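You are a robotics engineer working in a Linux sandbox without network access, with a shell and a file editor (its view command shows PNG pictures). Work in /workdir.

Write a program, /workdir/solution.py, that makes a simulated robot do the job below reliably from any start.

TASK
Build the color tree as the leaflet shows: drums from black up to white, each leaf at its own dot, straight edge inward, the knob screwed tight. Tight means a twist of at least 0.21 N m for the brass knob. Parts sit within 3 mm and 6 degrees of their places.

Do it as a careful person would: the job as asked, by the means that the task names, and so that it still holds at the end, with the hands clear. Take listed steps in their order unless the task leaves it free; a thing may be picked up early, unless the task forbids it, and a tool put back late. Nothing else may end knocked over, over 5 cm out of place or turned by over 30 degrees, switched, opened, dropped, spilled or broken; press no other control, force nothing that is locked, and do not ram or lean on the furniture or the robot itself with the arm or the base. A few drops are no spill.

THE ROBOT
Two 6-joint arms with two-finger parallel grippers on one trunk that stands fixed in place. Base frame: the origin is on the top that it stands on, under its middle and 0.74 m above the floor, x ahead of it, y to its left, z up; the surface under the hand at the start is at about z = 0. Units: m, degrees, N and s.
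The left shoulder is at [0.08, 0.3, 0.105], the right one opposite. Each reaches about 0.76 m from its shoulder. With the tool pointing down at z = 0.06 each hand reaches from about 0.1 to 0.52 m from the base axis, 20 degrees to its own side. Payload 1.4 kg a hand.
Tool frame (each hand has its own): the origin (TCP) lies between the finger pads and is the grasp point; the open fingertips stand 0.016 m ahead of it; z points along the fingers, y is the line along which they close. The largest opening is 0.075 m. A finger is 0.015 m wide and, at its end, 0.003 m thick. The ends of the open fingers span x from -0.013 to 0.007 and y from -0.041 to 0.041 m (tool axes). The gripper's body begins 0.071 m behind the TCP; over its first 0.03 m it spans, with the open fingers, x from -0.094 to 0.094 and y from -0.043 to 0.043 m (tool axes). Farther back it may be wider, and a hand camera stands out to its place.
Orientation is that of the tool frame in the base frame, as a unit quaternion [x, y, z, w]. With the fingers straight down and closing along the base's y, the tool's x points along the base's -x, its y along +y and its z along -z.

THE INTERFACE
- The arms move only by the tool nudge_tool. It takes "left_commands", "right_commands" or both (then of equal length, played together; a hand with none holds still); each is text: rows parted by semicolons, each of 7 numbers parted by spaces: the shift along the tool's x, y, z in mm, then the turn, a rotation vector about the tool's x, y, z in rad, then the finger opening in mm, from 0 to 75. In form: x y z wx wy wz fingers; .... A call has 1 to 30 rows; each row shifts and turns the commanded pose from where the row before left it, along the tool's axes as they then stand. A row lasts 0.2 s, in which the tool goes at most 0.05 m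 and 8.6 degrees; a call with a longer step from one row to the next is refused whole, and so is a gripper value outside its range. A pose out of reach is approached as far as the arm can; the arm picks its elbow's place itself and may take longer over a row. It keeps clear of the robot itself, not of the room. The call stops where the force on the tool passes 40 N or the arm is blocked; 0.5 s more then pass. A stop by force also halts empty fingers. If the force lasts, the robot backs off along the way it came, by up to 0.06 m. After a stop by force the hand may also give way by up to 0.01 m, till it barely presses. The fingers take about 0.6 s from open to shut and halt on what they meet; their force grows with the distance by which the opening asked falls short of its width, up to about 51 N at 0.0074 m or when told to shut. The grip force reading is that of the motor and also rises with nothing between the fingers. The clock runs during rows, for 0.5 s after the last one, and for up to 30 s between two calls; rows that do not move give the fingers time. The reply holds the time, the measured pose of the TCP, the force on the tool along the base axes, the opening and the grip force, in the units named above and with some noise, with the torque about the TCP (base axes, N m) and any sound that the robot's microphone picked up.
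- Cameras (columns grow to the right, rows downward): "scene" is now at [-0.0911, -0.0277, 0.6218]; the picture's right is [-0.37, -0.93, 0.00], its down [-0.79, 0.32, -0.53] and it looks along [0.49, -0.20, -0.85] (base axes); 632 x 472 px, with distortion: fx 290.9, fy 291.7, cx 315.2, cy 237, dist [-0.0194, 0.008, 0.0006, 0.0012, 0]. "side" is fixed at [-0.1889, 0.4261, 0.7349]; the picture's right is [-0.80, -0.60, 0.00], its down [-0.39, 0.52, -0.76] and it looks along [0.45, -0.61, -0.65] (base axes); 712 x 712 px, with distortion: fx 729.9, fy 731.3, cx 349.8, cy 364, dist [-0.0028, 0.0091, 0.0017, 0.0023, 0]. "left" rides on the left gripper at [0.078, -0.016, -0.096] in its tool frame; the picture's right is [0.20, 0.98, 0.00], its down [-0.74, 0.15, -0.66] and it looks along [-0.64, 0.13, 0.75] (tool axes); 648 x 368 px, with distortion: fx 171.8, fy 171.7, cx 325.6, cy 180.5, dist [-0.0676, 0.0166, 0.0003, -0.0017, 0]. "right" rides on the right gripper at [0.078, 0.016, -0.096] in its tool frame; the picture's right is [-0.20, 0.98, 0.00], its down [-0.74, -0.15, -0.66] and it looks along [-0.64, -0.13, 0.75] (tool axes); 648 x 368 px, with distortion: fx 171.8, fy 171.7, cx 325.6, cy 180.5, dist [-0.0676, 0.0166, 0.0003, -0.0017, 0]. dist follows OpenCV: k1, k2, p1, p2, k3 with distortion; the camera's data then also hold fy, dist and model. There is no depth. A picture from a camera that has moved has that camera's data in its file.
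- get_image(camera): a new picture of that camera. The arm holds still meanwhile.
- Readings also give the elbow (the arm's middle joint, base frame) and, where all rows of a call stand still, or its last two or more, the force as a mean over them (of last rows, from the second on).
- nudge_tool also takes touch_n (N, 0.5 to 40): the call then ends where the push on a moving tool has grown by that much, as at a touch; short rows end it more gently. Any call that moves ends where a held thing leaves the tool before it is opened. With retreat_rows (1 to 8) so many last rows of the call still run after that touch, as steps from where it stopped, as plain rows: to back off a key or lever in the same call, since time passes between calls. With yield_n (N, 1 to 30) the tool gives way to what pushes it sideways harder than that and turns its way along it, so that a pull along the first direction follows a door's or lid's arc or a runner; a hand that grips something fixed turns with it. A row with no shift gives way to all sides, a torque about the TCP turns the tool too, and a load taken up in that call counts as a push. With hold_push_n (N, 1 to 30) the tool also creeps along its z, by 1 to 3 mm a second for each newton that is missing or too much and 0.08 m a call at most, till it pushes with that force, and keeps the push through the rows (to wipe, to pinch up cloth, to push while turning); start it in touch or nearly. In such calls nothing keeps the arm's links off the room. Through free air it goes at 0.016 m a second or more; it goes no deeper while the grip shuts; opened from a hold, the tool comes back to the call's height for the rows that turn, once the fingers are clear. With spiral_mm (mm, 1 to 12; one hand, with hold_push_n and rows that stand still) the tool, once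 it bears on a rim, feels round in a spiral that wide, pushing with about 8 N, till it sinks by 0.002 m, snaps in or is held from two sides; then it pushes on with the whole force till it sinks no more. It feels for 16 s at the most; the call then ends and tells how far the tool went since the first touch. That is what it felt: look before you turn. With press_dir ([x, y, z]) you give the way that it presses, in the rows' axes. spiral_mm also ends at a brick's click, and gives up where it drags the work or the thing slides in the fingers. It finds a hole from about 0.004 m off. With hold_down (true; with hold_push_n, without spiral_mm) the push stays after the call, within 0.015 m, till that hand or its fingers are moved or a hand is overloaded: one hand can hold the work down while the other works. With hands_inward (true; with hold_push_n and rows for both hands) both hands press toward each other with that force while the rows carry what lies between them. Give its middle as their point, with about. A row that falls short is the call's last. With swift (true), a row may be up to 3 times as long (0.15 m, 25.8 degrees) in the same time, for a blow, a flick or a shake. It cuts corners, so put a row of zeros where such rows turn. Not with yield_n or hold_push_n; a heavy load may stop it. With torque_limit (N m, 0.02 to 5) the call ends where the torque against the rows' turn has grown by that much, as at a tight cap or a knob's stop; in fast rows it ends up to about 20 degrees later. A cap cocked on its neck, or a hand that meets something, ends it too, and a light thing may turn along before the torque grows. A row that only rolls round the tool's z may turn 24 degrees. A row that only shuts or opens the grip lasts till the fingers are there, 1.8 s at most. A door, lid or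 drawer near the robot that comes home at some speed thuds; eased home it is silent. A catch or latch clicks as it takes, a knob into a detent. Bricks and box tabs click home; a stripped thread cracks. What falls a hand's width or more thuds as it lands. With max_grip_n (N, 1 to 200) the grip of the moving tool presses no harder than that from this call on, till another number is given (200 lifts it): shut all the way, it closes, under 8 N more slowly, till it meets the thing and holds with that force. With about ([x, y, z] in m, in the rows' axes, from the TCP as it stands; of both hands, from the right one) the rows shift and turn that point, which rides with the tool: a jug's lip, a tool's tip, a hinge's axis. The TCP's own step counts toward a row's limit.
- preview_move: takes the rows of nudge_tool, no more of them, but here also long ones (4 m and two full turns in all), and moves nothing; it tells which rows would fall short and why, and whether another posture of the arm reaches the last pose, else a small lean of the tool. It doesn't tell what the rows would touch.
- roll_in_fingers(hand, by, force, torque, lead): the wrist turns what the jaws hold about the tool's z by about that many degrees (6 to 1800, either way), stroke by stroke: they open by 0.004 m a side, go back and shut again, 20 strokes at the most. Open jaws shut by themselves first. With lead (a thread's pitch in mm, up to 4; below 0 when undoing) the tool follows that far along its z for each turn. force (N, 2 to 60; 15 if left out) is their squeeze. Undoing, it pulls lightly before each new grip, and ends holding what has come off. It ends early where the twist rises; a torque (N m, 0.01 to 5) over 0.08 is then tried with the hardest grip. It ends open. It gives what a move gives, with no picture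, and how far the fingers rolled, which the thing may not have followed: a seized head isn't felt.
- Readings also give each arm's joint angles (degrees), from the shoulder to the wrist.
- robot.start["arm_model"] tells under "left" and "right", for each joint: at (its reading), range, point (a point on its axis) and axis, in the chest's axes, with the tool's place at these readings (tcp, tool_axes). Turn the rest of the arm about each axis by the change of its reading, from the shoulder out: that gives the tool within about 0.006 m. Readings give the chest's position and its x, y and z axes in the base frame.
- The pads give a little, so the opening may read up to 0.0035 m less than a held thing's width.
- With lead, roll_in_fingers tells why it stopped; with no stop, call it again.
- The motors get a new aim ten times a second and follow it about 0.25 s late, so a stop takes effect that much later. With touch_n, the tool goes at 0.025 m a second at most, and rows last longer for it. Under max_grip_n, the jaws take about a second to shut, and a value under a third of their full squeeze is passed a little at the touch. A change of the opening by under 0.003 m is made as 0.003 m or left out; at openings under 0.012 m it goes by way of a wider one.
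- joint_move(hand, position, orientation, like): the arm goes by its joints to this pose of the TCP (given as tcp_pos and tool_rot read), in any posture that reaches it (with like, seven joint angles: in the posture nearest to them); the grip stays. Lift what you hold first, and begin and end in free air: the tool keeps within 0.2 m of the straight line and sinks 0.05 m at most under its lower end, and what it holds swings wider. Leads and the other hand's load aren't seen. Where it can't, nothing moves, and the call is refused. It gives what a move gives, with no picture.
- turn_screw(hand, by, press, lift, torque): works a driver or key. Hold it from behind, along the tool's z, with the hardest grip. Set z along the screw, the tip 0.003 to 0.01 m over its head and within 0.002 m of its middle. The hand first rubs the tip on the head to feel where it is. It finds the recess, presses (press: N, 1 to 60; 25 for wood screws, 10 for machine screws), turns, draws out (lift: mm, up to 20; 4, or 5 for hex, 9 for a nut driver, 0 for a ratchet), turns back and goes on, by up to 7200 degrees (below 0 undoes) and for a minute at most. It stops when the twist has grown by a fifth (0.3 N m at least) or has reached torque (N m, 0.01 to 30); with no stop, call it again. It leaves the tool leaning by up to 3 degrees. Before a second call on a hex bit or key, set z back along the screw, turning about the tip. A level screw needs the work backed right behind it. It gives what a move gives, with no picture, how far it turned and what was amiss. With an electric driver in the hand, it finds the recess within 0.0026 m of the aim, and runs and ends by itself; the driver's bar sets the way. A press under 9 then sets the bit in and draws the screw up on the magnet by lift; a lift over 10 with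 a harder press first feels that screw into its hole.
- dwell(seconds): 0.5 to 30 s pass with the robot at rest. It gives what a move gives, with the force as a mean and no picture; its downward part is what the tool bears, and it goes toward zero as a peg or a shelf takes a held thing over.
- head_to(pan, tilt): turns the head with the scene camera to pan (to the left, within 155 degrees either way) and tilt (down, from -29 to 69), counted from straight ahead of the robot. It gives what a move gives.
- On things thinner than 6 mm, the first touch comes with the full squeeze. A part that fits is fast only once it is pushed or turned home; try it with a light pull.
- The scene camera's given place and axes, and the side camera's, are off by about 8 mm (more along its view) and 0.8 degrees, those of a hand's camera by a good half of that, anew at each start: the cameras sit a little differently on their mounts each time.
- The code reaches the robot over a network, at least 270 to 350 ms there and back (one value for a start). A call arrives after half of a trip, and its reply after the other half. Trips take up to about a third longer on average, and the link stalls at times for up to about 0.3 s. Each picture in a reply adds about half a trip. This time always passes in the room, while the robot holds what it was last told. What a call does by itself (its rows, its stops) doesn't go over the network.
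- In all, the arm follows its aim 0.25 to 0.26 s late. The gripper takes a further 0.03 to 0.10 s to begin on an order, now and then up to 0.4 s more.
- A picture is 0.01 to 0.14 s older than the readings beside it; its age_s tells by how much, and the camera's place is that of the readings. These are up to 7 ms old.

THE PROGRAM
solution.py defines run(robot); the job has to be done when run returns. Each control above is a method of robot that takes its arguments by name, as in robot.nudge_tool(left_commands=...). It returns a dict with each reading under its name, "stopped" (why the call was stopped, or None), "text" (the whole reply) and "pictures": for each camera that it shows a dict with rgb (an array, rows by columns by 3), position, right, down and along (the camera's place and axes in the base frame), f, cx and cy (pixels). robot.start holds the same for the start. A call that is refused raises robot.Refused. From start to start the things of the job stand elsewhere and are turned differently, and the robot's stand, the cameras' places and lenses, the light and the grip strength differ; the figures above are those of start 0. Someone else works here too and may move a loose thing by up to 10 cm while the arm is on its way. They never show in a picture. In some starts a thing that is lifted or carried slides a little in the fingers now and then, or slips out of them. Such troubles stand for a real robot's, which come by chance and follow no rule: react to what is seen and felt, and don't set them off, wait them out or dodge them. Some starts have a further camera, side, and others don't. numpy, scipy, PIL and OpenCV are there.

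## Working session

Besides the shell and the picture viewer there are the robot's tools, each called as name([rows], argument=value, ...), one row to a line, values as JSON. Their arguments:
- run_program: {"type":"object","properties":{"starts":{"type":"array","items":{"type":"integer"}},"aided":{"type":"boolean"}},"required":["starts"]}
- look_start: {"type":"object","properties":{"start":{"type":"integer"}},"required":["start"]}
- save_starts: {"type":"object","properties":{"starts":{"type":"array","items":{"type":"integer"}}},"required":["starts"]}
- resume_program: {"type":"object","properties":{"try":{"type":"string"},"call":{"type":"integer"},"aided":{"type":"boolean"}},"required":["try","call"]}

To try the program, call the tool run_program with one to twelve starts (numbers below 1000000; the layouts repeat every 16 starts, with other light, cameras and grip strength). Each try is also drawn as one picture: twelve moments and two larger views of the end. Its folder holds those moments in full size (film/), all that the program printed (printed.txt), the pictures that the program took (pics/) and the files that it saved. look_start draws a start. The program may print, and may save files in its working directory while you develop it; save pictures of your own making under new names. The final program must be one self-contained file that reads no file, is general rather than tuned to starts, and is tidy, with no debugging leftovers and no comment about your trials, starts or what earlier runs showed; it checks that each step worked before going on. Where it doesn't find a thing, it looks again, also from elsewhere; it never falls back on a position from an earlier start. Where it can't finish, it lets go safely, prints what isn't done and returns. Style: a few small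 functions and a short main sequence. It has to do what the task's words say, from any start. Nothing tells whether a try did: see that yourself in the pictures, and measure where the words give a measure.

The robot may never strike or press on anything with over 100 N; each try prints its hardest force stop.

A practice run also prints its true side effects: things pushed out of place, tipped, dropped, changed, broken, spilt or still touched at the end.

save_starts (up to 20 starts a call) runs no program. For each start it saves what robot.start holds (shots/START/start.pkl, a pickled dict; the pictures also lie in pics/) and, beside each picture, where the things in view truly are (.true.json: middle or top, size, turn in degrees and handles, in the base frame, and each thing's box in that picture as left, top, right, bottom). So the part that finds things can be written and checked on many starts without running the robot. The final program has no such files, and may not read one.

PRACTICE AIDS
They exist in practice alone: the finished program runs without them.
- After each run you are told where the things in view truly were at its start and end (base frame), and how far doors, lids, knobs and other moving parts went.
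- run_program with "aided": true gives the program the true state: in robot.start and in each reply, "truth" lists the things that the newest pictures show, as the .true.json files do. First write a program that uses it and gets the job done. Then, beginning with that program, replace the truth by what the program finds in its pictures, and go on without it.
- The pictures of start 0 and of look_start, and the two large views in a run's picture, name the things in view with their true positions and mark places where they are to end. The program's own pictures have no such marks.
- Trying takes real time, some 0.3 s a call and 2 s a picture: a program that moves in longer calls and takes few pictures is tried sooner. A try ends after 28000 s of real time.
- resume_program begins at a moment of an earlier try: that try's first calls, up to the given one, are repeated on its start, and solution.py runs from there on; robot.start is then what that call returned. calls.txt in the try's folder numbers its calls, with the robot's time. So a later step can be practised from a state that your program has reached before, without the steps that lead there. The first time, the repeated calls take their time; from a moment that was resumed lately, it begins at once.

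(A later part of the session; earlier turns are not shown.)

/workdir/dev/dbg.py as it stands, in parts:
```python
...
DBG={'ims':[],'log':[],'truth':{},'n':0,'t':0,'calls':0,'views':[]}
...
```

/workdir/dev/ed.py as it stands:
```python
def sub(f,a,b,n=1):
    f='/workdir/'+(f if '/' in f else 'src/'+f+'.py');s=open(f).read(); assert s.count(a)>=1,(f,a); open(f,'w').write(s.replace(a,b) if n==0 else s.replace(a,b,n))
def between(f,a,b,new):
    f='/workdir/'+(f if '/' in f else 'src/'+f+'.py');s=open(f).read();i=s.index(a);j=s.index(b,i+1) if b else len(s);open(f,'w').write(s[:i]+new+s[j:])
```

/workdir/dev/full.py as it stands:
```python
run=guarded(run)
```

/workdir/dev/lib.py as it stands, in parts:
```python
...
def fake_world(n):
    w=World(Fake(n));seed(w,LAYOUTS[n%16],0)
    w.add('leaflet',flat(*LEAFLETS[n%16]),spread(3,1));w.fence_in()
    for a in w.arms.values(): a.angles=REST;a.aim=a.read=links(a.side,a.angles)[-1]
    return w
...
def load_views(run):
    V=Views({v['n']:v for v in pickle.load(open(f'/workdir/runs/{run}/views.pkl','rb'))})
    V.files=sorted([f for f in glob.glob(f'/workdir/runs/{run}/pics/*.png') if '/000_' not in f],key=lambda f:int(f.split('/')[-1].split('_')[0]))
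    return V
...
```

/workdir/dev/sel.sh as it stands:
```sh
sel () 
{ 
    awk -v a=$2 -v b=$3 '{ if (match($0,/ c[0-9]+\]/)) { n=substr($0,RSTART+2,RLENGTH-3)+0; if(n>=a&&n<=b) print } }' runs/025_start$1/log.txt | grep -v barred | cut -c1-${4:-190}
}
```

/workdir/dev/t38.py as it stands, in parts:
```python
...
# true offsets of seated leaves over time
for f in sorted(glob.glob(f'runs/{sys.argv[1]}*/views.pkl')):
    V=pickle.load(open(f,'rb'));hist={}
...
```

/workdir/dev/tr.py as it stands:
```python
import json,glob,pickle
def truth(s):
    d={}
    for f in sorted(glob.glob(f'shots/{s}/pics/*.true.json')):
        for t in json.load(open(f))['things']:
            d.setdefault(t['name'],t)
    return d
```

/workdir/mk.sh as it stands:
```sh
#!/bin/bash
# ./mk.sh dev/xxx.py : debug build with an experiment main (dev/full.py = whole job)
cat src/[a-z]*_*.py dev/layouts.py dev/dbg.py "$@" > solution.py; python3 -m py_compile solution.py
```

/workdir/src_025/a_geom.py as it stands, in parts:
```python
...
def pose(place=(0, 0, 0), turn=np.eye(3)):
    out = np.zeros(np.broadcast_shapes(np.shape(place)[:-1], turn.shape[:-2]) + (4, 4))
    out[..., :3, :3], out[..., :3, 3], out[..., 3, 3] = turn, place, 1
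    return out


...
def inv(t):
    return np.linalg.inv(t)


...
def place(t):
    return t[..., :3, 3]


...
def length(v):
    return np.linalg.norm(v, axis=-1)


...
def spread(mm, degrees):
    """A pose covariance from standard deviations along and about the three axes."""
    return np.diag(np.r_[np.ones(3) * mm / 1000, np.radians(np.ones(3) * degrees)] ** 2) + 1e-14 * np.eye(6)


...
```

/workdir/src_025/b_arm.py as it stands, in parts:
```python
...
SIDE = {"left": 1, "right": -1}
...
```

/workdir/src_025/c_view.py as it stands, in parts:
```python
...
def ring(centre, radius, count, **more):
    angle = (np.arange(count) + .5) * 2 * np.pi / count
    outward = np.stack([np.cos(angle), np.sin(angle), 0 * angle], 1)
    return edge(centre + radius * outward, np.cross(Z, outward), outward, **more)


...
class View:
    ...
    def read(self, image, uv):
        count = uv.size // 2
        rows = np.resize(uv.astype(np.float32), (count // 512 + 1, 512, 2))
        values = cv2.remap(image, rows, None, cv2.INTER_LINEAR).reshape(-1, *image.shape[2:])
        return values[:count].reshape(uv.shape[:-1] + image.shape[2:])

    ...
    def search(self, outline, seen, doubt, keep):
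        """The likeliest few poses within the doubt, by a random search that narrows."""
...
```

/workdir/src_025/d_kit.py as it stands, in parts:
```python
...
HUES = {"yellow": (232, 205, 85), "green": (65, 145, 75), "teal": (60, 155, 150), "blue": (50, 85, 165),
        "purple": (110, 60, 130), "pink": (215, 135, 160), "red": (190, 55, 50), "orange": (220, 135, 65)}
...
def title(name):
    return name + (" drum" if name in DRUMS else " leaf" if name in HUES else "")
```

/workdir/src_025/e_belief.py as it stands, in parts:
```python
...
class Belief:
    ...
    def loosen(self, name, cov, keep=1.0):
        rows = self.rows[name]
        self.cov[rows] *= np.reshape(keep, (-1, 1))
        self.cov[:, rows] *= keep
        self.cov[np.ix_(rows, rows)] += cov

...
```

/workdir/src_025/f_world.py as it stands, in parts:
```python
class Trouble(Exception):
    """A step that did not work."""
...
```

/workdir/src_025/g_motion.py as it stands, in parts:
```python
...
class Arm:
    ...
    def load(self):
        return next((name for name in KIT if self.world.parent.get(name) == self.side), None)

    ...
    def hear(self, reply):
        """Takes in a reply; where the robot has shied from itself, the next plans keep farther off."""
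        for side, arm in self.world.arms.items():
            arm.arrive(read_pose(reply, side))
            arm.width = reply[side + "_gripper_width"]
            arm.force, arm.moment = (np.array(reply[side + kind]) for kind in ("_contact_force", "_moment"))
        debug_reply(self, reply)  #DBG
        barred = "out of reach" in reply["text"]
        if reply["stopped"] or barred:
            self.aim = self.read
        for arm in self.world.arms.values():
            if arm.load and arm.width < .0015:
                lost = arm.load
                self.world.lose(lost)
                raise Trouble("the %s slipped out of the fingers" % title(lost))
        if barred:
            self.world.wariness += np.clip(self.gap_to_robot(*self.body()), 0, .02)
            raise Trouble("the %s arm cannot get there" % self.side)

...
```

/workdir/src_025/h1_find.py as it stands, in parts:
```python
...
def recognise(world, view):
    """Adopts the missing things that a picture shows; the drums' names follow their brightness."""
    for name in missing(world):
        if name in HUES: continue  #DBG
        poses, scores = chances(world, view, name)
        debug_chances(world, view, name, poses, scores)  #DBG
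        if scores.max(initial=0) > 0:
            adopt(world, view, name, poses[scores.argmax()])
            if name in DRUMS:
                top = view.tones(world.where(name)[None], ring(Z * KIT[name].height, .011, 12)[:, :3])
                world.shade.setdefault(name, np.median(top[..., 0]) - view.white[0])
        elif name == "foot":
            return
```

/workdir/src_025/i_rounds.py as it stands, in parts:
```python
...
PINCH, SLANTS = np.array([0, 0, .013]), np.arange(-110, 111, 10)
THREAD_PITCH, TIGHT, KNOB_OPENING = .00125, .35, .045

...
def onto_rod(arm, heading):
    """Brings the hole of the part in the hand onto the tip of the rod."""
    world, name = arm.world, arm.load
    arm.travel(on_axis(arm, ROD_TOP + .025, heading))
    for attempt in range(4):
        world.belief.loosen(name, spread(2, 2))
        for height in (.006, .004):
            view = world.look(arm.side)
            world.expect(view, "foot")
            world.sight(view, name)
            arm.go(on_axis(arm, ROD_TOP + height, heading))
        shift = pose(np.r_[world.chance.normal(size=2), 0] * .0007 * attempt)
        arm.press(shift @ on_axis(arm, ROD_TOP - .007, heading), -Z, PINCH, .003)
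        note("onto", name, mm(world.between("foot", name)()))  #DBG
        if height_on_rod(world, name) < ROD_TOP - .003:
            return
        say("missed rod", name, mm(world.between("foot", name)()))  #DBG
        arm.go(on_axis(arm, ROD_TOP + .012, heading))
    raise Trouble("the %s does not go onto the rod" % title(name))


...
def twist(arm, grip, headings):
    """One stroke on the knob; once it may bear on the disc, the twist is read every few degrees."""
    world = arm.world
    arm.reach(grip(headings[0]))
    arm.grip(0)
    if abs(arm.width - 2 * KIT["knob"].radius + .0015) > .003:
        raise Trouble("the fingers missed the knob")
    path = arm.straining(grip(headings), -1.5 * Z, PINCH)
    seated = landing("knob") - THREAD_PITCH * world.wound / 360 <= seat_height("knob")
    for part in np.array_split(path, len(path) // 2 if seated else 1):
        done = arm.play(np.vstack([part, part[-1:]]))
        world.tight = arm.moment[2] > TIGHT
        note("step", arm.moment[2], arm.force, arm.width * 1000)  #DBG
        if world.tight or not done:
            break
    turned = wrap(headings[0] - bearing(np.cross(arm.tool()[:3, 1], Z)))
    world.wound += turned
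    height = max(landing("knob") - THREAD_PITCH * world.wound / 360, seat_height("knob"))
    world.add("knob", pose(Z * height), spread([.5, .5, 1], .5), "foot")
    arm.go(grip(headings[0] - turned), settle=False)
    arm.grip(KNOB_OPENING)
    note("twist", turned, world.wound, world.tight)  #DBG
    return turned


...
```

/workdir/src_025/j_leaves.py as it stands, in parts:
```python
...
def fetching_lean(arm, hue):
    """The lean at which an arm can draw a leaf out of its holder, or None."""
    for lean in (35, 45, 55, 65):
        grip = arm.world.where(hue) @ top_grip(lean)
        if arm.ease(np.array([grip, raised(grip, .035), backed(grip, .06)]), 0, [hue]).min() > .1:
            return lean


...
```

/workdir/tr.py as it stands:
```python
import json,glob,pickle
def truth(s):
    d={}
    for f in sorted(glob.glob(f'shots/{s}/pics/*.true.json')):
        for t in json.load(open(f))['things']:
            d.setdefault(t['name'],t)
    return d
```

View /workdir/v/a.png

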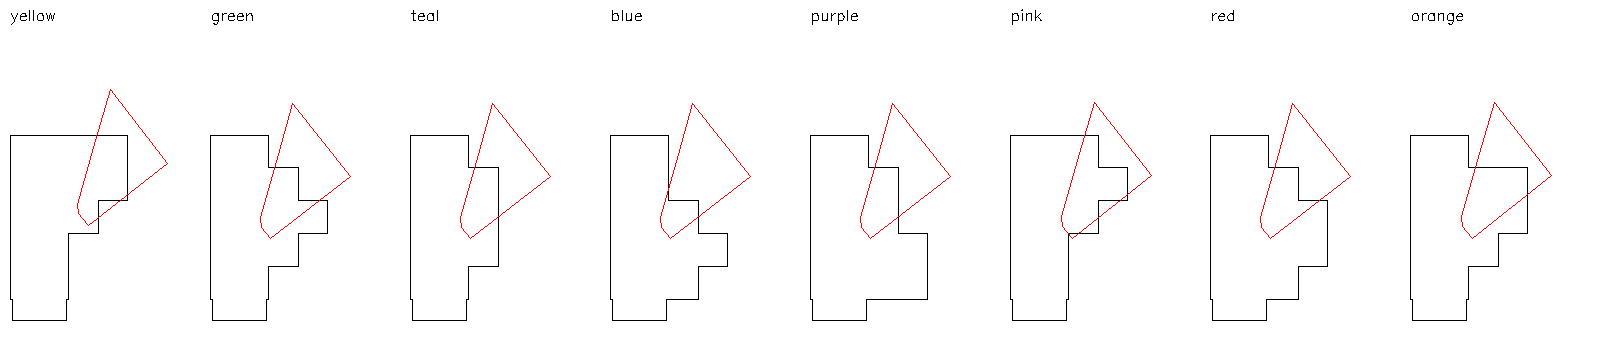

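```bash
cd /workdir && cat > dev/t50.py <<'E'
from lib import *
import re
# handover grips: giver's lean on the leaf, taker's offset, moments
for f in sorted(glob.glob(f'runs/{sys.argv[1]}*/views.pkl'))[:int(sys.argv[2])]:
    V=pickle.load(open(f,'rb'));L=open(f.replace('views.pkl','log.txt')).read().split('\n')
    for i,l in enumerate(L):
        m=re.search(r'\] grip (\w+) (\[.*\])',l)
        if not m or m[1] not in HUES: continue
        k=max(j for j in range(i) if 'fit #' in L[j]);n=int(re.search(r'fit #\d+ (\d+)',L[k])[1]);v=V[n-1];h=m[1]
        g=v['parent'][h]
        if g not in SIDE: continue
        G=inv(v['values'][h]);lean=np.degrees(np.arctan2(G[0,2],-G[2,2]))
        ms=[re.search(r'M \[(.*?)\] w (\S+) (\S+)',x) for x in L[i-4:i+4] if ' at [' in x]
        print(f.split('/')[1][9:],f'{h:7s}',g[0],(place(G)*1000).round()[[0,2]],round(lean),m[2][:17],[(round(length(np.array(x[1].split(','),float)),2).item(),x[2]) for x in ms])
E
python3 dev/t50.py 025 5 | sort -k2,2 | cut -c1-150
```

```text
64 blue    r [ 12. 120.] 36 [ 0.9  0.5 -0.8 - [(0.02, '0.028'), (0.02, '0.028'), (0.2, '0.003'), (0.02, '0.028'), (0.07, '0.028')]
67 blue    r [ 11. 117.] 36 [ 0.7  0.9  0.5 - [(0.05, '0.028'), (0.01, '0.028'), (0.03, '0.003'), (0.02, '0.028'), (0.04, '0.028')]
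68 blue    l [ 16. 118.] 65 [-0.7 -0.  -1.2   [(0.02, '0.028'), (0.04, '0.028'), (0.22, '0.003'), (0.05, '0.028'), (0.01, '0.028')]
69 blue    r [ 14. 119.] 36 [ 1.  -0.3 -0.8 - [(0.06, '0.028'), (0.04, '0.028'), (0.04, '0.003'), (0.04, '0.028'), (0.06, '0.028')]
70 blue    r [ 15. 117.] 36 [-0.2  0.9 -5.2 - [(0.01, '0.028'), (0.06, '0.028'), (0.01, '0.028'), (0.07, '0.003'), (0.07, '0.028')]
64 green   r [ 14. 120.] 37 [ 0.6 -0.1 -0.4   [(0.02, '0.028'), (0.01, '0.028'), (0.2, '0.003'), (0.04, '0.028'), (0.03, '0.028')]
67 green   l [ 12. 120.] 39 [-0.7  0.1 -0.2   [(0.05, '0.027'), (0.05, '0.027'), (0.15, '0.003'), (0.04, '0.028'), (0.07, '0.028')]
68 green   l [ 15. 117.] 36 [ 2.1  0.8 -1.3   [(0.05, '0.028'), (0.02, '0.028'), (0.01, '0.028'), (0.19, '0.003'), (0.06, '0.028')]
69 green   r [ 14. 119.] 67 [-1.7  1.4 -0.5 - [(0.04, '0.028'), (0.03, '0.028'), (0.06, '0.003'), (0.04, '0.028'), (0.04, '0.028')]
70 green   l [ 14. 117.] 37 [-0.2  1.  -2.3   [(0.03, '0.028'), (0.04, '0.028'), (0.15, '0.003'), (0.02, '0.028'), (0.05, '0.028')]
64 orange  r [ 13. 121.] 37 [ 0.2  0.1  0.4   [(0.01, '0.028'), (0.02, '0.028'), (0.08, '0.003'), (0.06, '0.028'), (0.09, '0.028')]
67 orange  r [ 13. 120.] 38 [-1.   0.7 -0.8 - [(0.05, '0.028'), (0.06, '0.028'), (0.06, '0.003'), (0.02, '0.028'), (0.02, '0.028')]
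68 orange  r [ 15. 118.] 36 [ 0.1  0.3 -1.5 - [(0.09, '0.028'), (0.01, '0.028'), (0.17, '0.003'), (0.06, '0.028'), (0.07, '0.028')]
69 orange  r [ 15. 118.] 36 [ 1.2  0.1 -1.  - [(0.01, '0.028'), (0.03, '0.028'), (0.13, '0.003'), (0.05, '0.028'), (0.07, '0.028')]
70 orange  r [ 14. 119.] 36 [ 1.3  0.9 -0.2 - [(0.05, '0.028'), (0.03, '0.028'), (0.15, '0.003'), (0.02, '0.028'), (0.06, '0.028')]
64 pink    r [ 12. 120.] 36 [ 0.1 -0.2 -1.8 - [(0.02, '0.028'), (0.03, '0.028'), (0.14, '0.003'), (0.02, '0.028'), (0.06, '0.028')]
67 pink    r [ 15. 118.] 36 [ 3.1  0.6 -6.1 - [(0.06, '0.028'), (0.06, '0.028'), (0.18, '0.028'), (0.25, '0.003'), (0.09, '0.028')]
68 pink    r [ 14. 120.] 36 [ 0.6  1.4 -5.1 - [(0.04, '0.028'), (0.03, '0.028'), (0.03, '0.028'), (0.08, '0.003'), (0.02, '0.028')]
69 pink    r [ 14. 119.] 36 [-0.9  0.6 -0.8 - [(0.05, '0.028'), (0.05, '0.028'), (0.11, '0.003'), (0.01, '0.028'), (0.05, '0.028')]
70 pink    r [ 15. 119.] 36 [ 0.2  0.3 -3.3 - [(0.04, '0.028'), (0.02, '0.028'), (0.12, '0.028'), (0.14, '0.003'), (0.07, '0.028')]
64 purple  r [ 13. 120.] 36 [-0.2  0.8 -4.  - [(0.04, '0.028'), (0.02, '0.028'), (0.01, '0.028'), (0.06, '0.003'), (0.05, '0.028')]
67 purple  r [ 17. 116.] 65 [ 0.3 -0.4  0.7   [(0.04, '0.029'), (0.03, '0.029'), (0.09, '0.003'), (0.06, '0.028'), (0.07, '0.028')]
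68 purple  l [ 16. 118.] 36 [ 0.2 -1.3 -9.2   [(0.02, '0.028'), (0.11, '0.028'), (0.24, '0.028'), (0.25, '0.003'), (0.12, '0.028')]
69 purple  l [ 17. 118.] 36 [ 0.7 -1.3 -7.    [(0.05, '0.028'), (0.0, '0.028'), (0.13, '0.028'), (0.18, '0.003'), (0.05, '0.028')]
69 purple  l [ 18. 119.] 35 [ 1.1 -0.1 -7.3   [(0.03, '0.028'), (0.05, '0.028'), (0.11, '0.028'), (0.13, '0.028')]
70 purple  l [ 16. 116.] 35 [ 2.3 -0.4 -6.2   [(0.03, '0.028'), (0.06, '0.028'), (0.18, '0.028'), (0.22, '0.003'), (0.12, '0.028')]
64 red     r [ 14. 119.] 36 [ 0.8 -0.2 -4.1 - [(0.04, '0.028'), (0.01, '0.028'), (0.13, '0.028'), (0.08, '0.003'), (0.07, '0.028')]
67 red     l [ 16. 116.] 36 [ 3.8 -0.4 -7.7   [(0.04, '0.028'), (0.18, '0.028'), (0.27, '0.028'), (0.29, '0.003'), (0.16, '0.028')]
67 red     l [ 16. 116.] 36 [ 4.1  0.  -7.5 - [(0.06, '0.028'), (0.05, '0.028'), (0.1, '0.028'), (0.05, '0.043')]
68 red     l [ 16. 119.] 35 [ 3.8 -0.5 -4.6   [(0.02, '0.028'), (0.08, '0.028'), (0.09, '0.028'), (0.15, '0.003'), (0.12, '0.028')]
68 red     l [ 16. 119.] 35 [ 4.1 -0.  -0.3   [(0.04, '0.028'), (0.05, '0.028'), (0.13, '0.028'), (0.1, '0.028')]
69 red     r [ 15. 122.] 46 [-1.5 -0.4  0.6 - [(0.03, '0.028'), (0.03, '0.028'), (0.06, '0.003'), (0.03, '0.028'), (0.03, '0.028')]
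70 red     l [ 16. 119.] 35 [ 3.2  1.8 -3.4   [(0.06, '0.028'), (0.04, '0.028'), (0.09, '0.028'), (0.18, '0.003'), (0.05, '0.028')]
64 teal    r [ 12. 121.] 37 [-0.  -0.2 -0.9 - [(0.05, '0.028'), (0.05, '0.028'), (0.08, '0.003'), (0.03, '0.028'), (0.03, '0.028')]
67 teal    r [ 11. 117.] 36 [-0.7  1.3  0.2 - [(0.01, '0.028'), (0.05, '0.028'), (0.09, '0.003'), (0.02, '0.028'), (0.07, '0.028')]
68 teal    r [ 13. 118.] 35 [ 1.7  0.1 -1.9 - [(0.07, '0.028'), (0.06, '0.028'), (0.1, '0.028'), (0.17, '0.003'), (0.07, '0.028')]
69 teal    r [ 13. 120.] 36 [ 0.5  1.   0.5 - [(0.03, '0.028'), (0.04, '0.028'), (0.18, '0.003'), (0.03, '0.028'), (0.03, '0.028')]
70 teal    r [ 15. 119.] 36 [ 0.2  0.6 -3.1 - [(0.01, '0.028'), (0.11, '0.028'), (0.04, '0.028'), (0.05, '0.003'), (0.03, '0.028')]
64 yellow  r [ 13. 121.] 37 [ 0.1  0.2 -0.3   [(0.06, '0.028'), (0.04, '0.028'), (0.09, '0.003'), (0.04, '0.028'), (0.05, '0.028')]
67 yellow  l [ 15. 117.] 36 [-1.5  0.8 -0.4 - [(0.01, '0.028'), (0.03, '0.028'), (0.04, '0.003'), (0.03, '0.028'), (0.05, '0.028')]
68 yellow  l [ 14. 118.] 36 [ 1.2  0.6 -0.9   [(0.05, '0.030'), (0.02, '0.030'), (0.07, '0.003'), (0.04, '0.028'), (0.07, '0.028')]
69 yellow  l [ 17. 115.] 35 [ 2.7  0.8 -0.  - [(0.05, '0.029'), (0.02, '0.029'), (0.03, '0.029'), (0.09, '0.003'), (0.04, '0.028')]
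70 yellow  l [ 17. 118.] 35 [-0.8  0.1  1.4   [(0.03, '0.030'), (0.04, '0.030'), (0.09, '0.003'), (0.02, '0.028'), (0.06, '0.028')]
```

```bash
cd /workdir && . dev/sel.sh; sel 64 108 136 175 | grep -v "expect" | grep -E -v "fit #[0-9]+ [0-9]+ . (black|dark)" | grep -v " at \[" ; grep -h "\] onto" runs/025*/log.txt | awk '{$1=$2=$3=""; print}' | tr -d '[]' | awk '{n=NF; print $(n-5),$(n-4),$(n-3)}' | python3 -c "
import sys,numpy as np
a=np.loadtxt(sys.stdin);r=np.hypot(a[:,0],a[:,1]);ok=a[:,2]<170;print(len(a),ok.sum(),np.percentile(r[ok],[50,90,100]).round(1),np.percentile(a[ok,2],[0,50,100]),a[~ok])"
```

```text
[290s c108] grip light grey 0.036 [-0.9  0.1 -0.4 -0.1 -0.   0. ]
[290s c109]   fit #64 42 r light grey 0.38/43  inn [-0.7 -0.3 -0.3  0.5  0.  -0. ]  vs truth [12.7  4.8 -0.5]  tilt 0
[298s c112]   fit #65 43 r foot 0.64/123  inn [-0.   0.1 -0.3  0.  -0.1  0. ]  vs truth [ 2.1  7.3 -0.9] [-0.1 -0.3  2. ] tilt 0
[298s c112]   fit #67 43 r light grey 0.48/42  inn [-0.3  0.  -0.4  0.7 -0.2 -0. ]  vs truth [ 4.3  6.5 -1.4]  tilt 1
[302s c114]   fit #68 44 r foot 0.59/127  inn [ 0.2  0.2 -0.1  0.  -0.1 -0. ]  vs truth [ 1.9  7.2 -0.7] [-0.1 -0.2  2. ] tilt 0
[302s c114]   fit #70 44 r light grey 0.50/42  inn [-0.1  0.1 -0.1  0.3 -0.1 -0. ]  vs truth [ 4.2  7.4 -2.1]  tilt 1
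[309s c116] onto light grey [  1.4   0.2 171.3  -0.3   0.7  23.4]
[309s c116] missed rod light grey [  1.4   0.2 171.3  -0.3   0.7  23.4]
[312s c118]   fit #71 45 r foot 0.59/127  inn [-0.  -0.3  0.  -0.1 -0.   0. ]  vs truth [ 2.1  7.7 -0.6] [-0.2 -0.2  2. ] tilt 0
[312s c118]   fit #73 45 r light grey 0.49/42  inn [-0.2  0.  -0.   0.1 -0.  -0. ]  vs truth [ 4.4  6.8 -1.8]  tilt 0
[316s c120]   fit #74 46 r foot 0.62/127  inn [-0.2  0.2 -0.  -0.  -0.1 -0. ]  vs truth [ 2.2  7.1 -0.6] [-0.1 -0.2  2. ] tilt 0
[316s c120]   fit #76 46 r light grey 0.52/42  inn [ 0.1  0.2  0.   0.3 -0.1 -0. ]  vs truth [ 4.7  6.7 -1.6]  tilt 1
[323s c122] onto light grey [  1.6   0.9 171.2   0.    0.6  23.5]
[323s c122] missed rod light grey [  1.6   0.9 171.2   0.    0.6  23.5]
[327s c124]   fit #77 47 r foot 0.64/124  inn [ 0.1  0.3  0.   0.  -0.1 -0. ]  vs truth [ 1.9  7.  -0.6] [-0.1 -0.2  2. ] tilt 0
[327s c124]   fit #79 47 r light grey 0.48/42  inn [ 0.  -0.1  0.  -0.1  0.1  0. ]  vs truth [ 3.9  7.4 -1.7]  tilt 1
[330s c126]   fit #80 48 r foot 0.62/128  inn [-0.  -0.2 -0.2 -0.  -0.   0.1]  vs truth [ 2.1  7.6 -0.8] [-0.1 -0.2  2.1] tilt 0
[330s c126]   fit #82 48 r light grey 0.54/42  inn [ 0.2  0.1  0.1  0.1  0.  -0. ]  vs truth [ 3.4  7.2 -2.2]  tilt 0
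[338s c128] onto light grey [  1.5   0.3 171.4   0.2   1.   23.2]
[338s c128] missed rod light grey [  1.5   0.3 171.4   0.2   1.   23.2]
[340s c130]   fit #83 49 r foot 0.61/125  inn [-0.1  0.1 -0.1 -0.  -0.1 -0.1]  vs truth [ 2.1  7.3 -0.7] [-0.1 -0.2  2. ] tilt 0
[340s c130]   fit #85 49 r light grey 0.49/42  inn [ 0.1  0.   0.  -0.   0.1  0. ]  vs truth [ 4.4  6.8 -2.3]  tilt 1
[344s c132]   fit #86 50 r foot 0.60/129  inn [ 0.2  0.   0.  -0.  -0.   0. ]  vs truth [ 1.9  7.3 -0.5] [-0.1 -0.2  2.1] tilt 0
[344s c132]   fit #88 50 r light grey 0.55/42  inn [-0.2 -0.1 -0.1 -0.1 -0.  -0. ]  vs truth [ 4.4  7.2 -2.1]  tilt 0
[351s c134] onto light grey [ -0.5  -1.6 164.3   0.9  -0.4  23.1]
[354s c135] low light grey [ 283. -167.  116.]
79 72 [0.8 1.5 1.9] [159.3  163.75 167.6 ] [[ 1.400e+00  2.000e-01  1.713e+02]
 [ 1.600e+00  9.000e-01  1.712e+02]
 [ 1.500e+00  3.000e-01  1.714e+02]
 [ 1.700e+00  8.000e-01  1.712e+02]
 [ 1.600e+00 -6.000e-01  1.719e+02]
 [ 1.200e+00 -3.000e-01  1.719e+02]
 [-1.200e+00 -1.000e-01  1.712e+02]]
```

```bash
cd /workdir && . dev/sel.sh; sel 67 360 374 165 | grep -v -E "expect|fit #"; echo; sel 75 520 535 165 | grep -v -E "expect|fit #"; python3 - <<'E'
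import pickle,re
for r,n in ((67,366),(75,527),(67,124),(67,644)):
    R=pickle.load(open(f'/workdir/runs/025_start{r}/replies.pkl','rb'))
    print(r,[l[:260] for x in R if x['n']==n for l in x['text'].split('\n') if 'out of reach' in l])
E
```

```text
[928s c360] grip yellow [-1.5  0.8 -0.4 -0.1 -0.2 -0.3]
[930s c361]      right at [203.  35. 154.] err [0.4 0.1 0.3] 0.1 F [-0.5 -0.4  1. ] M [-0.03, 0.0, 0.02] w 0.003 53.400
[932s c362]      left at [178.  86. 204.] err [ 0.4 -0.   0.1] 0.1 F [-0.6 -0.2 -0.8] M [-0.02, 0.02, 0.01] w 0.028 0.100
[934s c363]      left at [169. 112. 241.] err [ 1.  -2.6 -1.9] 0.4 F [-0.4 -1.1  0. ] M [-0.04, -0.03, 0.02] w 0.028 0.000
[938s c365]      left at [233. 361. 382.] err [ 3.9 -0.8  0.2] 1.7 F [ 0.5 -0.8 -1. ] M [-0.01, -0.03, -0.08] w 0.028 0.000
[943s c366]      right at [ 194. -139.  153.] err [-8.7 14.7 29.8] 3.7 F [0.1 1.  0. ] M [-0.02, 0.02, -0.03] w 0.003 52.800
[943s c366] TROUBLE the right arm cannot get there
[943s c366] next yellow right 20
[943s c366] stroke left 25 -66.749 20.000 [ 272.2  -23.7    0.1   -0.     0.  -117.7]
[948s c367]      right at [ 225. -362.  378.] err [-4.4 -0.  -3.4] 0.7 F [-0.4  0.7 -1.5] M [0.0, -0.01, -0.02] w 0.003 52.900
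[954s c368]      left at [263. -41. 214.] err [ 0.7 -1.1  1.4] 0.3 F [ 0.5 -0.6 -0.4] M [0.0, 0.0, -0.02] w 0.028 0.100
[958s c370]      left at [262. -40. 180.] err [-0.2  0.3 -0.9] 0.3 F [-1.6  0.5 -1.6] M [0.02, 0.02, -0.01] w 0.028 0.100
[960s c371]      left at [263. -40. 181.] err [ 1.   0.3 -0.1] 0.3 F [0.4 1.  1.7] M [-0.08, 0.19, 0.0] w 0.008 52.700
[966s c372]      left at [264. -37. 189.] err [-12.   20.1 -54.4] 12.5 F [ -0.3  -0.6 -14.4] M [0.02, 0.05, -0.06] w 0.008 52.700
[966s c372] lift 13.499 [1.6 2.8 7.8]
[971s c373]      left at [272. -45. 190.] err [-14.   18.8 -55. ] 12.7 F [ -0.1  -0.5 -14.5] M [0.03, 0.08, 0.0] w 0.008 53.400
[971s c373] swung [1.  3.2 8.6]
[977s c374]      left at [268. -41. 180.] err [-2.8  6.7 -1.5] 1.7 F [-0.1  0.9 -0.8] M [-0.13, 0.16, -0.01] w 0.008 53.400

[1296s c520]   fit 180 l white 0.00/0
[1296s c520]   fit 180 l teal 0.00/0
[1296s c520]   fit 180 l blue 0.00/0
[1296s c520]   fit 180 l purple 0.00/0
[1296s c520]   fit 180 l pink 0.00/0
[1296s c520] set orange 0.423 [-0.1  0.1 -0.2  0.4 -1.2 -0.1] true [-0.9 -0.5 -0.   0. ] tilt 0
[1302s c521]      left at [228. 363. 384.] err [-1.1  1.4  3. ] 1.9 F [-0.5  0.6  1.5] M [0.02, -0.04, 0.05] w 0.020 0.000
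[1302s c521] carry disc 0.946 right 45 108.049
[1310s c522]      right at [247. 213. 188.] err [-0.  -3.4  6.9] 0.8 F [-0.6 -1.6 -1.1] M [-0.04, 0.04, -0.02] w 0.075 0.100
[1314s c523]      right at [206. 273.  68.] err [-1.5 -0.2 -1. ] 0.7 F [ 0.5  0.8 -0.1] M [-0.04, 0.01, 0.0] w 0.075 0.000
[1317s c525]      right at [197. 303.  51.] err [-0.2  2.5  3.9] 0.9 F [0.1 0.4 0.3] M [0.02, 0.01, 0.01] w 0.075 0.000
[1319s c527]      right at [194. 317.  38.] err [1.9 0.4 7. ] 0.7 F [-0.9 -2.7 -0.8] M [0.03, 0.0, 0.01] w 0.075 0.000
[1319s c527] TROUBLE the right arm cannot get there
[1321s c528]      left at [228. 362. 383.] err [-1.3  0.1  1.5] 1.3 F [-0.2 -1.  -0.6] M [0.0, 0.04, 0.05] w 0.035 0.100
[1323s c529]      left at [185. 348. 403.] err [ 0.1 -1.  -0. ] 0.7 F [1.  0.2 0.1] M [0.06, 0.01, -0.03] w 0.035 0.100
[1324s c530]      right at [193. 317.  38.] err [-0.3  0.2  0.1] 0.2 F [-0.6 -2.4 -0.3] M [0.05, 0.01, -0.01] w 0.075 0.100
[1326s c531]      right at [202. 285.  56.] err [ -2.3   2.5 -15.2] 1.5 F [ 0.5  0.5 -0.6] M [0.01, -0.03, -0.05] w 0.075 0.100
[1333s c532]      right at [ 270. -348.  387.] err [1.7 5.8 6.2] 1.5 F [ 0.1 -0.7  1.4] M [0.0, 0.05, 0.03] w 0.075 0.200
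[1335s c533]      right at [ 229. -357.  387.] err [-0.2  4.4  5.5] 1.4 F [ 0.6 -0.5 -0.5] M [-0.01, -0.02, -0.02] w 0.075 0.200
[1335s c533] carry disc 2.673 left -20 39.661
[1335s c533] aside disc ('left', 40, np.int64(-20))
[1341s c534]      left at [208. 332.  77.] err [-0.8 -3.6  0.3] 1.0 F [-0.2  0.1 -1.1] M [0.04, -0.04, 0.0] w 0.075 0.100
67 ["right hand out of reach, approached as far as the arm can: row 16 (row 16: the arm would meet the robot's body; short by 0.005 m and 1.0 degrees)"]
75 ['right hand out of reach, approached as far as the arm can: row 3 (row 3: the arm would meet the other arm; short by 0.009 m and 1.0 degrees)']
67 ["left hand out of reach, approached as far as the arm can: row 2 (row 2: the arm would meet the robot's body; short by 0.005 m and 0.0 degrees)"]
67 ["right hand out of reach, approached as far as the arm can: row 2 (row 2: the arm would meet the robot's body; short by 0.013 m and 0.0 degrees)"]
```

```bash
cd /workdir/dev && python3 - <<'E'
from ed import *
sub('j_leaves','for lean in (35, 45, 55, 65):','for lean in (42, 50, 58, 65, 35):')
sub('i_rounds','THREAD_PITCH, TIGHT, KNOB_OPENING = .00125, .35, .045','THREAD_PITCH, TIGHT, KNOB_OPENING = .00125, .42, .045')
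sub('i_rounds','np.array_split(path, len(path) // 2 if seated else 1)','np.array_split(path[1:], len(path) - 1 if seated else 1)')
sub('i_rounds','''    for attempt in range(4):
        world.belief.loosen(name, spread(2, 2))''','''    for shift in pose(np.vstack([np.zeros(3), ring(np.zeros(3), .002, 5)[:, :3]])):
        world.belief.loosen(name, spread(2, 2))''')
sub('i_rounds','''        shift = pose(np.r_[world.chance.normal(size=2), 0] * .0007 * attempt)
''','')
E
cd ..; cat > dev/t51.py <<'E'
from lib import *
for n in range(16):
    w=fake_world(n);print(n,[' '.join(str(fetching_lean(a,h)) for h in ['green','red','purple','yellow','blue','pink','orange','teal']).replace('None','--') for a in w.arms.values()])
E
python3 dev/t51.py; cat dev/lib.py | head -70
```

```text
0 ['42 42 42 50 -- -- -- --', '42 42 42 42 42 42 42 42']
1 ['42 42 42 42 58 -- -- --', '-- -- -- 65 42 42 42 42']
2 ['42 42 42 42 -- -- -- --', '42 42 42 42 42 42 42 42']
3 ['42 42 42 42 -- -- -- --', '-- -- 58 42 42 42 42 42']
4 ['42 42 42 42 65 -- -- --', '-- -- -- 65 42 42 42 42']
5 ['42 42 42 42 -- -- -- --', '58 42 42 42 42 42 42 42']
6 ['42 42 42 42 -- -- -- --', '-- -- -- -- 42 42 42 42']
7 ['42 42 42 42 -- -- -- --', '42 42 42 42 42 42 42 42']
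8 ['42 42 42 42 -- -- -- --', '-- -- -- -- 42 42 42 42']
9 ['42 42 42 42 -- -- -- --', '-- -- 58 42 42 42 42 42']
10 ['42 42 42 42 -- -- -- --', '-- -- 42 42 42 42 42 42']
11 ['42 42 42 42 -- -- -- --', '-- -- -- 58 42 42 42 42']
12 ['42 42 42 42 -- -- -- --', '50 42 42 42 42 42 42 42']
13 ['42 42 42 42 -- -- -- --', '50 42 42 42 42 42 42 42']
14 ['42 42 42 42 42 42 42 50', '-- -- -- -- 42 42 42 42']
15 ['42 42 42 42 -- -- -- --', '42 42 42 42 42 42 42 42']
import sys,glob,pickle,json
sys.path.insert(0,'/workdir/dev')
for _f in sorted(glob.glob('/workdir/src/[a-z]*_*.py')): exec(compile(open(_f).read(),_f,'exec'))
for _f in ('layouts','dbg'): exec(compile(open(f'/workdir/dev/{_f}.py').read(),_f+'.py','exec'))
np.set_printoptions(precision=2,suppress=True,linewidth=200)
from tr import truth
def draw(view,fits,size=(175,125),sc=4,txt=''):
    v=cv2.resize(view.rgb[...,::-1].clip(0,255).astype(np.uint8),None,fx=sc,fy=sc,interpolation=cv2.INTER_CUBIC)
    m=cv2.resize(view.free,None,fx=sc,fy=sc)<.5;v[m]=v[m]*.7+[60,0,0]
    fits=[f for f in fits if hasattr(f,'uv')]
    for f in fits:
        for u,w in zip(f.uv,f.agree): cv2.circle(v,tuple(((u+.5)*sc-.5).round().astype(int).clip(-9999,9999)),1,(0,255,0) if w>.35 else (0,0,255),-1)
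    c=np.clip(np.median(fits[0].uv,0),0,view.rgb.shape[1::-1])*sc if fits else np.array(v.shape[1::-1])/2
    v=cv2.getRectSubPix(v,(size[0]*sc,size[1]*sc),tuple(map(float,c.round())))
    cv2.putText(v,txt,(4,14),0,.5,(0,255,255),1)
    return v
def sheet(ims,cols,f='v/a.png',sc=1):
    ims=list(ims)+[ims[0]*0]*(-len(ims)%cols)
    m=np.vstack([np.hstack(ims[i:i+cols]) for i in range(0,len(ims),cols)])
    cv2.imwrite(f,cv2.resize(m,None,fx=sc,fy=sc,interpolation=cv2.INTER_AREA))
def tcp_of(rd,h): return pose(rd[h+'_tcp_pos'],Rotation.from_quat(rd[h+'_tool_rot']).as_matrix())
def adjoint(t):
    out = np.kron(np.eye(2), t[:3, :3])
    out[:3, 3:] = np.cross(t[:3, 3], t[:3, :3].T).T
    return out

class Fake:
    """kinematic stand-in"""
    def __init__(s,n): s.start=pickle.load(open(f'/workdir/shots/{n}/start.pkl','rb'))
def fake_world(n):
    w=World(Fake(n));seed(w,LAYOUTS[n%16],0)
    w.add('leaflet',flat(*LEAFLETS[n%16]),spread(3,1));w.fence_in()
    for a in w.arms.values(): a.angles=REST;a.aim=a.read=links(a.side,a.angles)[-1]
    return w
class Views(dict):
    def __getitem__(s,n):
        v=dict.__getitem__(s,n)
        return dict(v,picture=dict(v['picture'],rgb=cv2.imread(s.files[n-1])[...,::-1].copy()))
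def load_views(run):
    V=Views({v['n']:v for v in pickle.load(open(f'/workdir/runs/{run}/views.pkl','rb'))})
    V.files=sorted([f for f in glob.glob(f'/workdir/runs/{run}/pics/*.png') if '/000_' not in f],key=lambda f:int(f.split('/')[-1].split('_')[0]))
    return V
def fit_tiles(run,ids):
    out=[]
    for i in ids:
        m=cv2.imread(f'/workdir/runs/{run}/fits{i//20:02d}.jpg');r,c=divmod(i%20,5);out.append(m[r*300:r*300+300,c*300:c*300+300])
    return out
def crop(v,box=None,sc=1,g=1):
    im=v['picture']['rgb'][...,::-1]
    if box: im=im[box[1]:box[3],box[0]:box[2]]
    im=cv2.resize((255*(im/255)**g).astype(np.uint8),None,fx=sc,fy=sc,interpolation=cv2.INTER_CUBIC)
    cv2.putText(im,str(v['n']),(4,14),0,.5,(0,255,255),1)
    return im
def restore(v):
    w=fake_world(1);w.belief.values=dict(v['values']);w.parent=dict(v['parent']);w.belief.cov=v['cov'].astype(float);w.belief.rows=v['rows']
    for s,a in w.arms.items(): a.angles=v['angles'][s];a.width=v['width'][s]
    view=View(v['picture']);view.camera=v['camera']
    if view.camera!='scene': w.arms[view.camera].mask(view)
    view.pose=w.where(view.camera+' eye');view.white=np.median(view.tones(pose(w.open_spots(view,.03)),[np.zeros(3)]) if len(w.open_spots(view,.03)) else view.tone,(0,1));return w,view
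```

```bash
cd /workdir/dev && python3 - <<'E'
from ed import *
sub('h1_find','        if name in HUES: continue  #DBG\n','')
sub('g_motion','''raise Trouble("the %s slipped out of the fingers" % title(lost))''','''raise (Defeat if lost in HUES else Trouble)("the %s slipped out of the fingers" % title(lost))''')
E
cd ..; (timeout 280 python3 dev/smoke.py 4 2>&1 | tail -5 | cut -c1-220) & (timeout 280 python3 dev/smoke.py 10 2>&1 | tail -5| cut -c1-220); wait; ./mk.sh dev/full.py; rm -rf src_026; cp -r src src_026
```

```text
[1317s c545] tighten right 30 84.860 -90.000
[1731s c692] tight 2162.307 0.000
The colour tree is built.
layout 4 robot time 1737 cpu 57
[1504s c614] tighten right 30 75.963 -90.000
[1918s c761] tight 2162.548 0.000
The colour tree is built.
layout 10 robot time 1924 cpu 64
```

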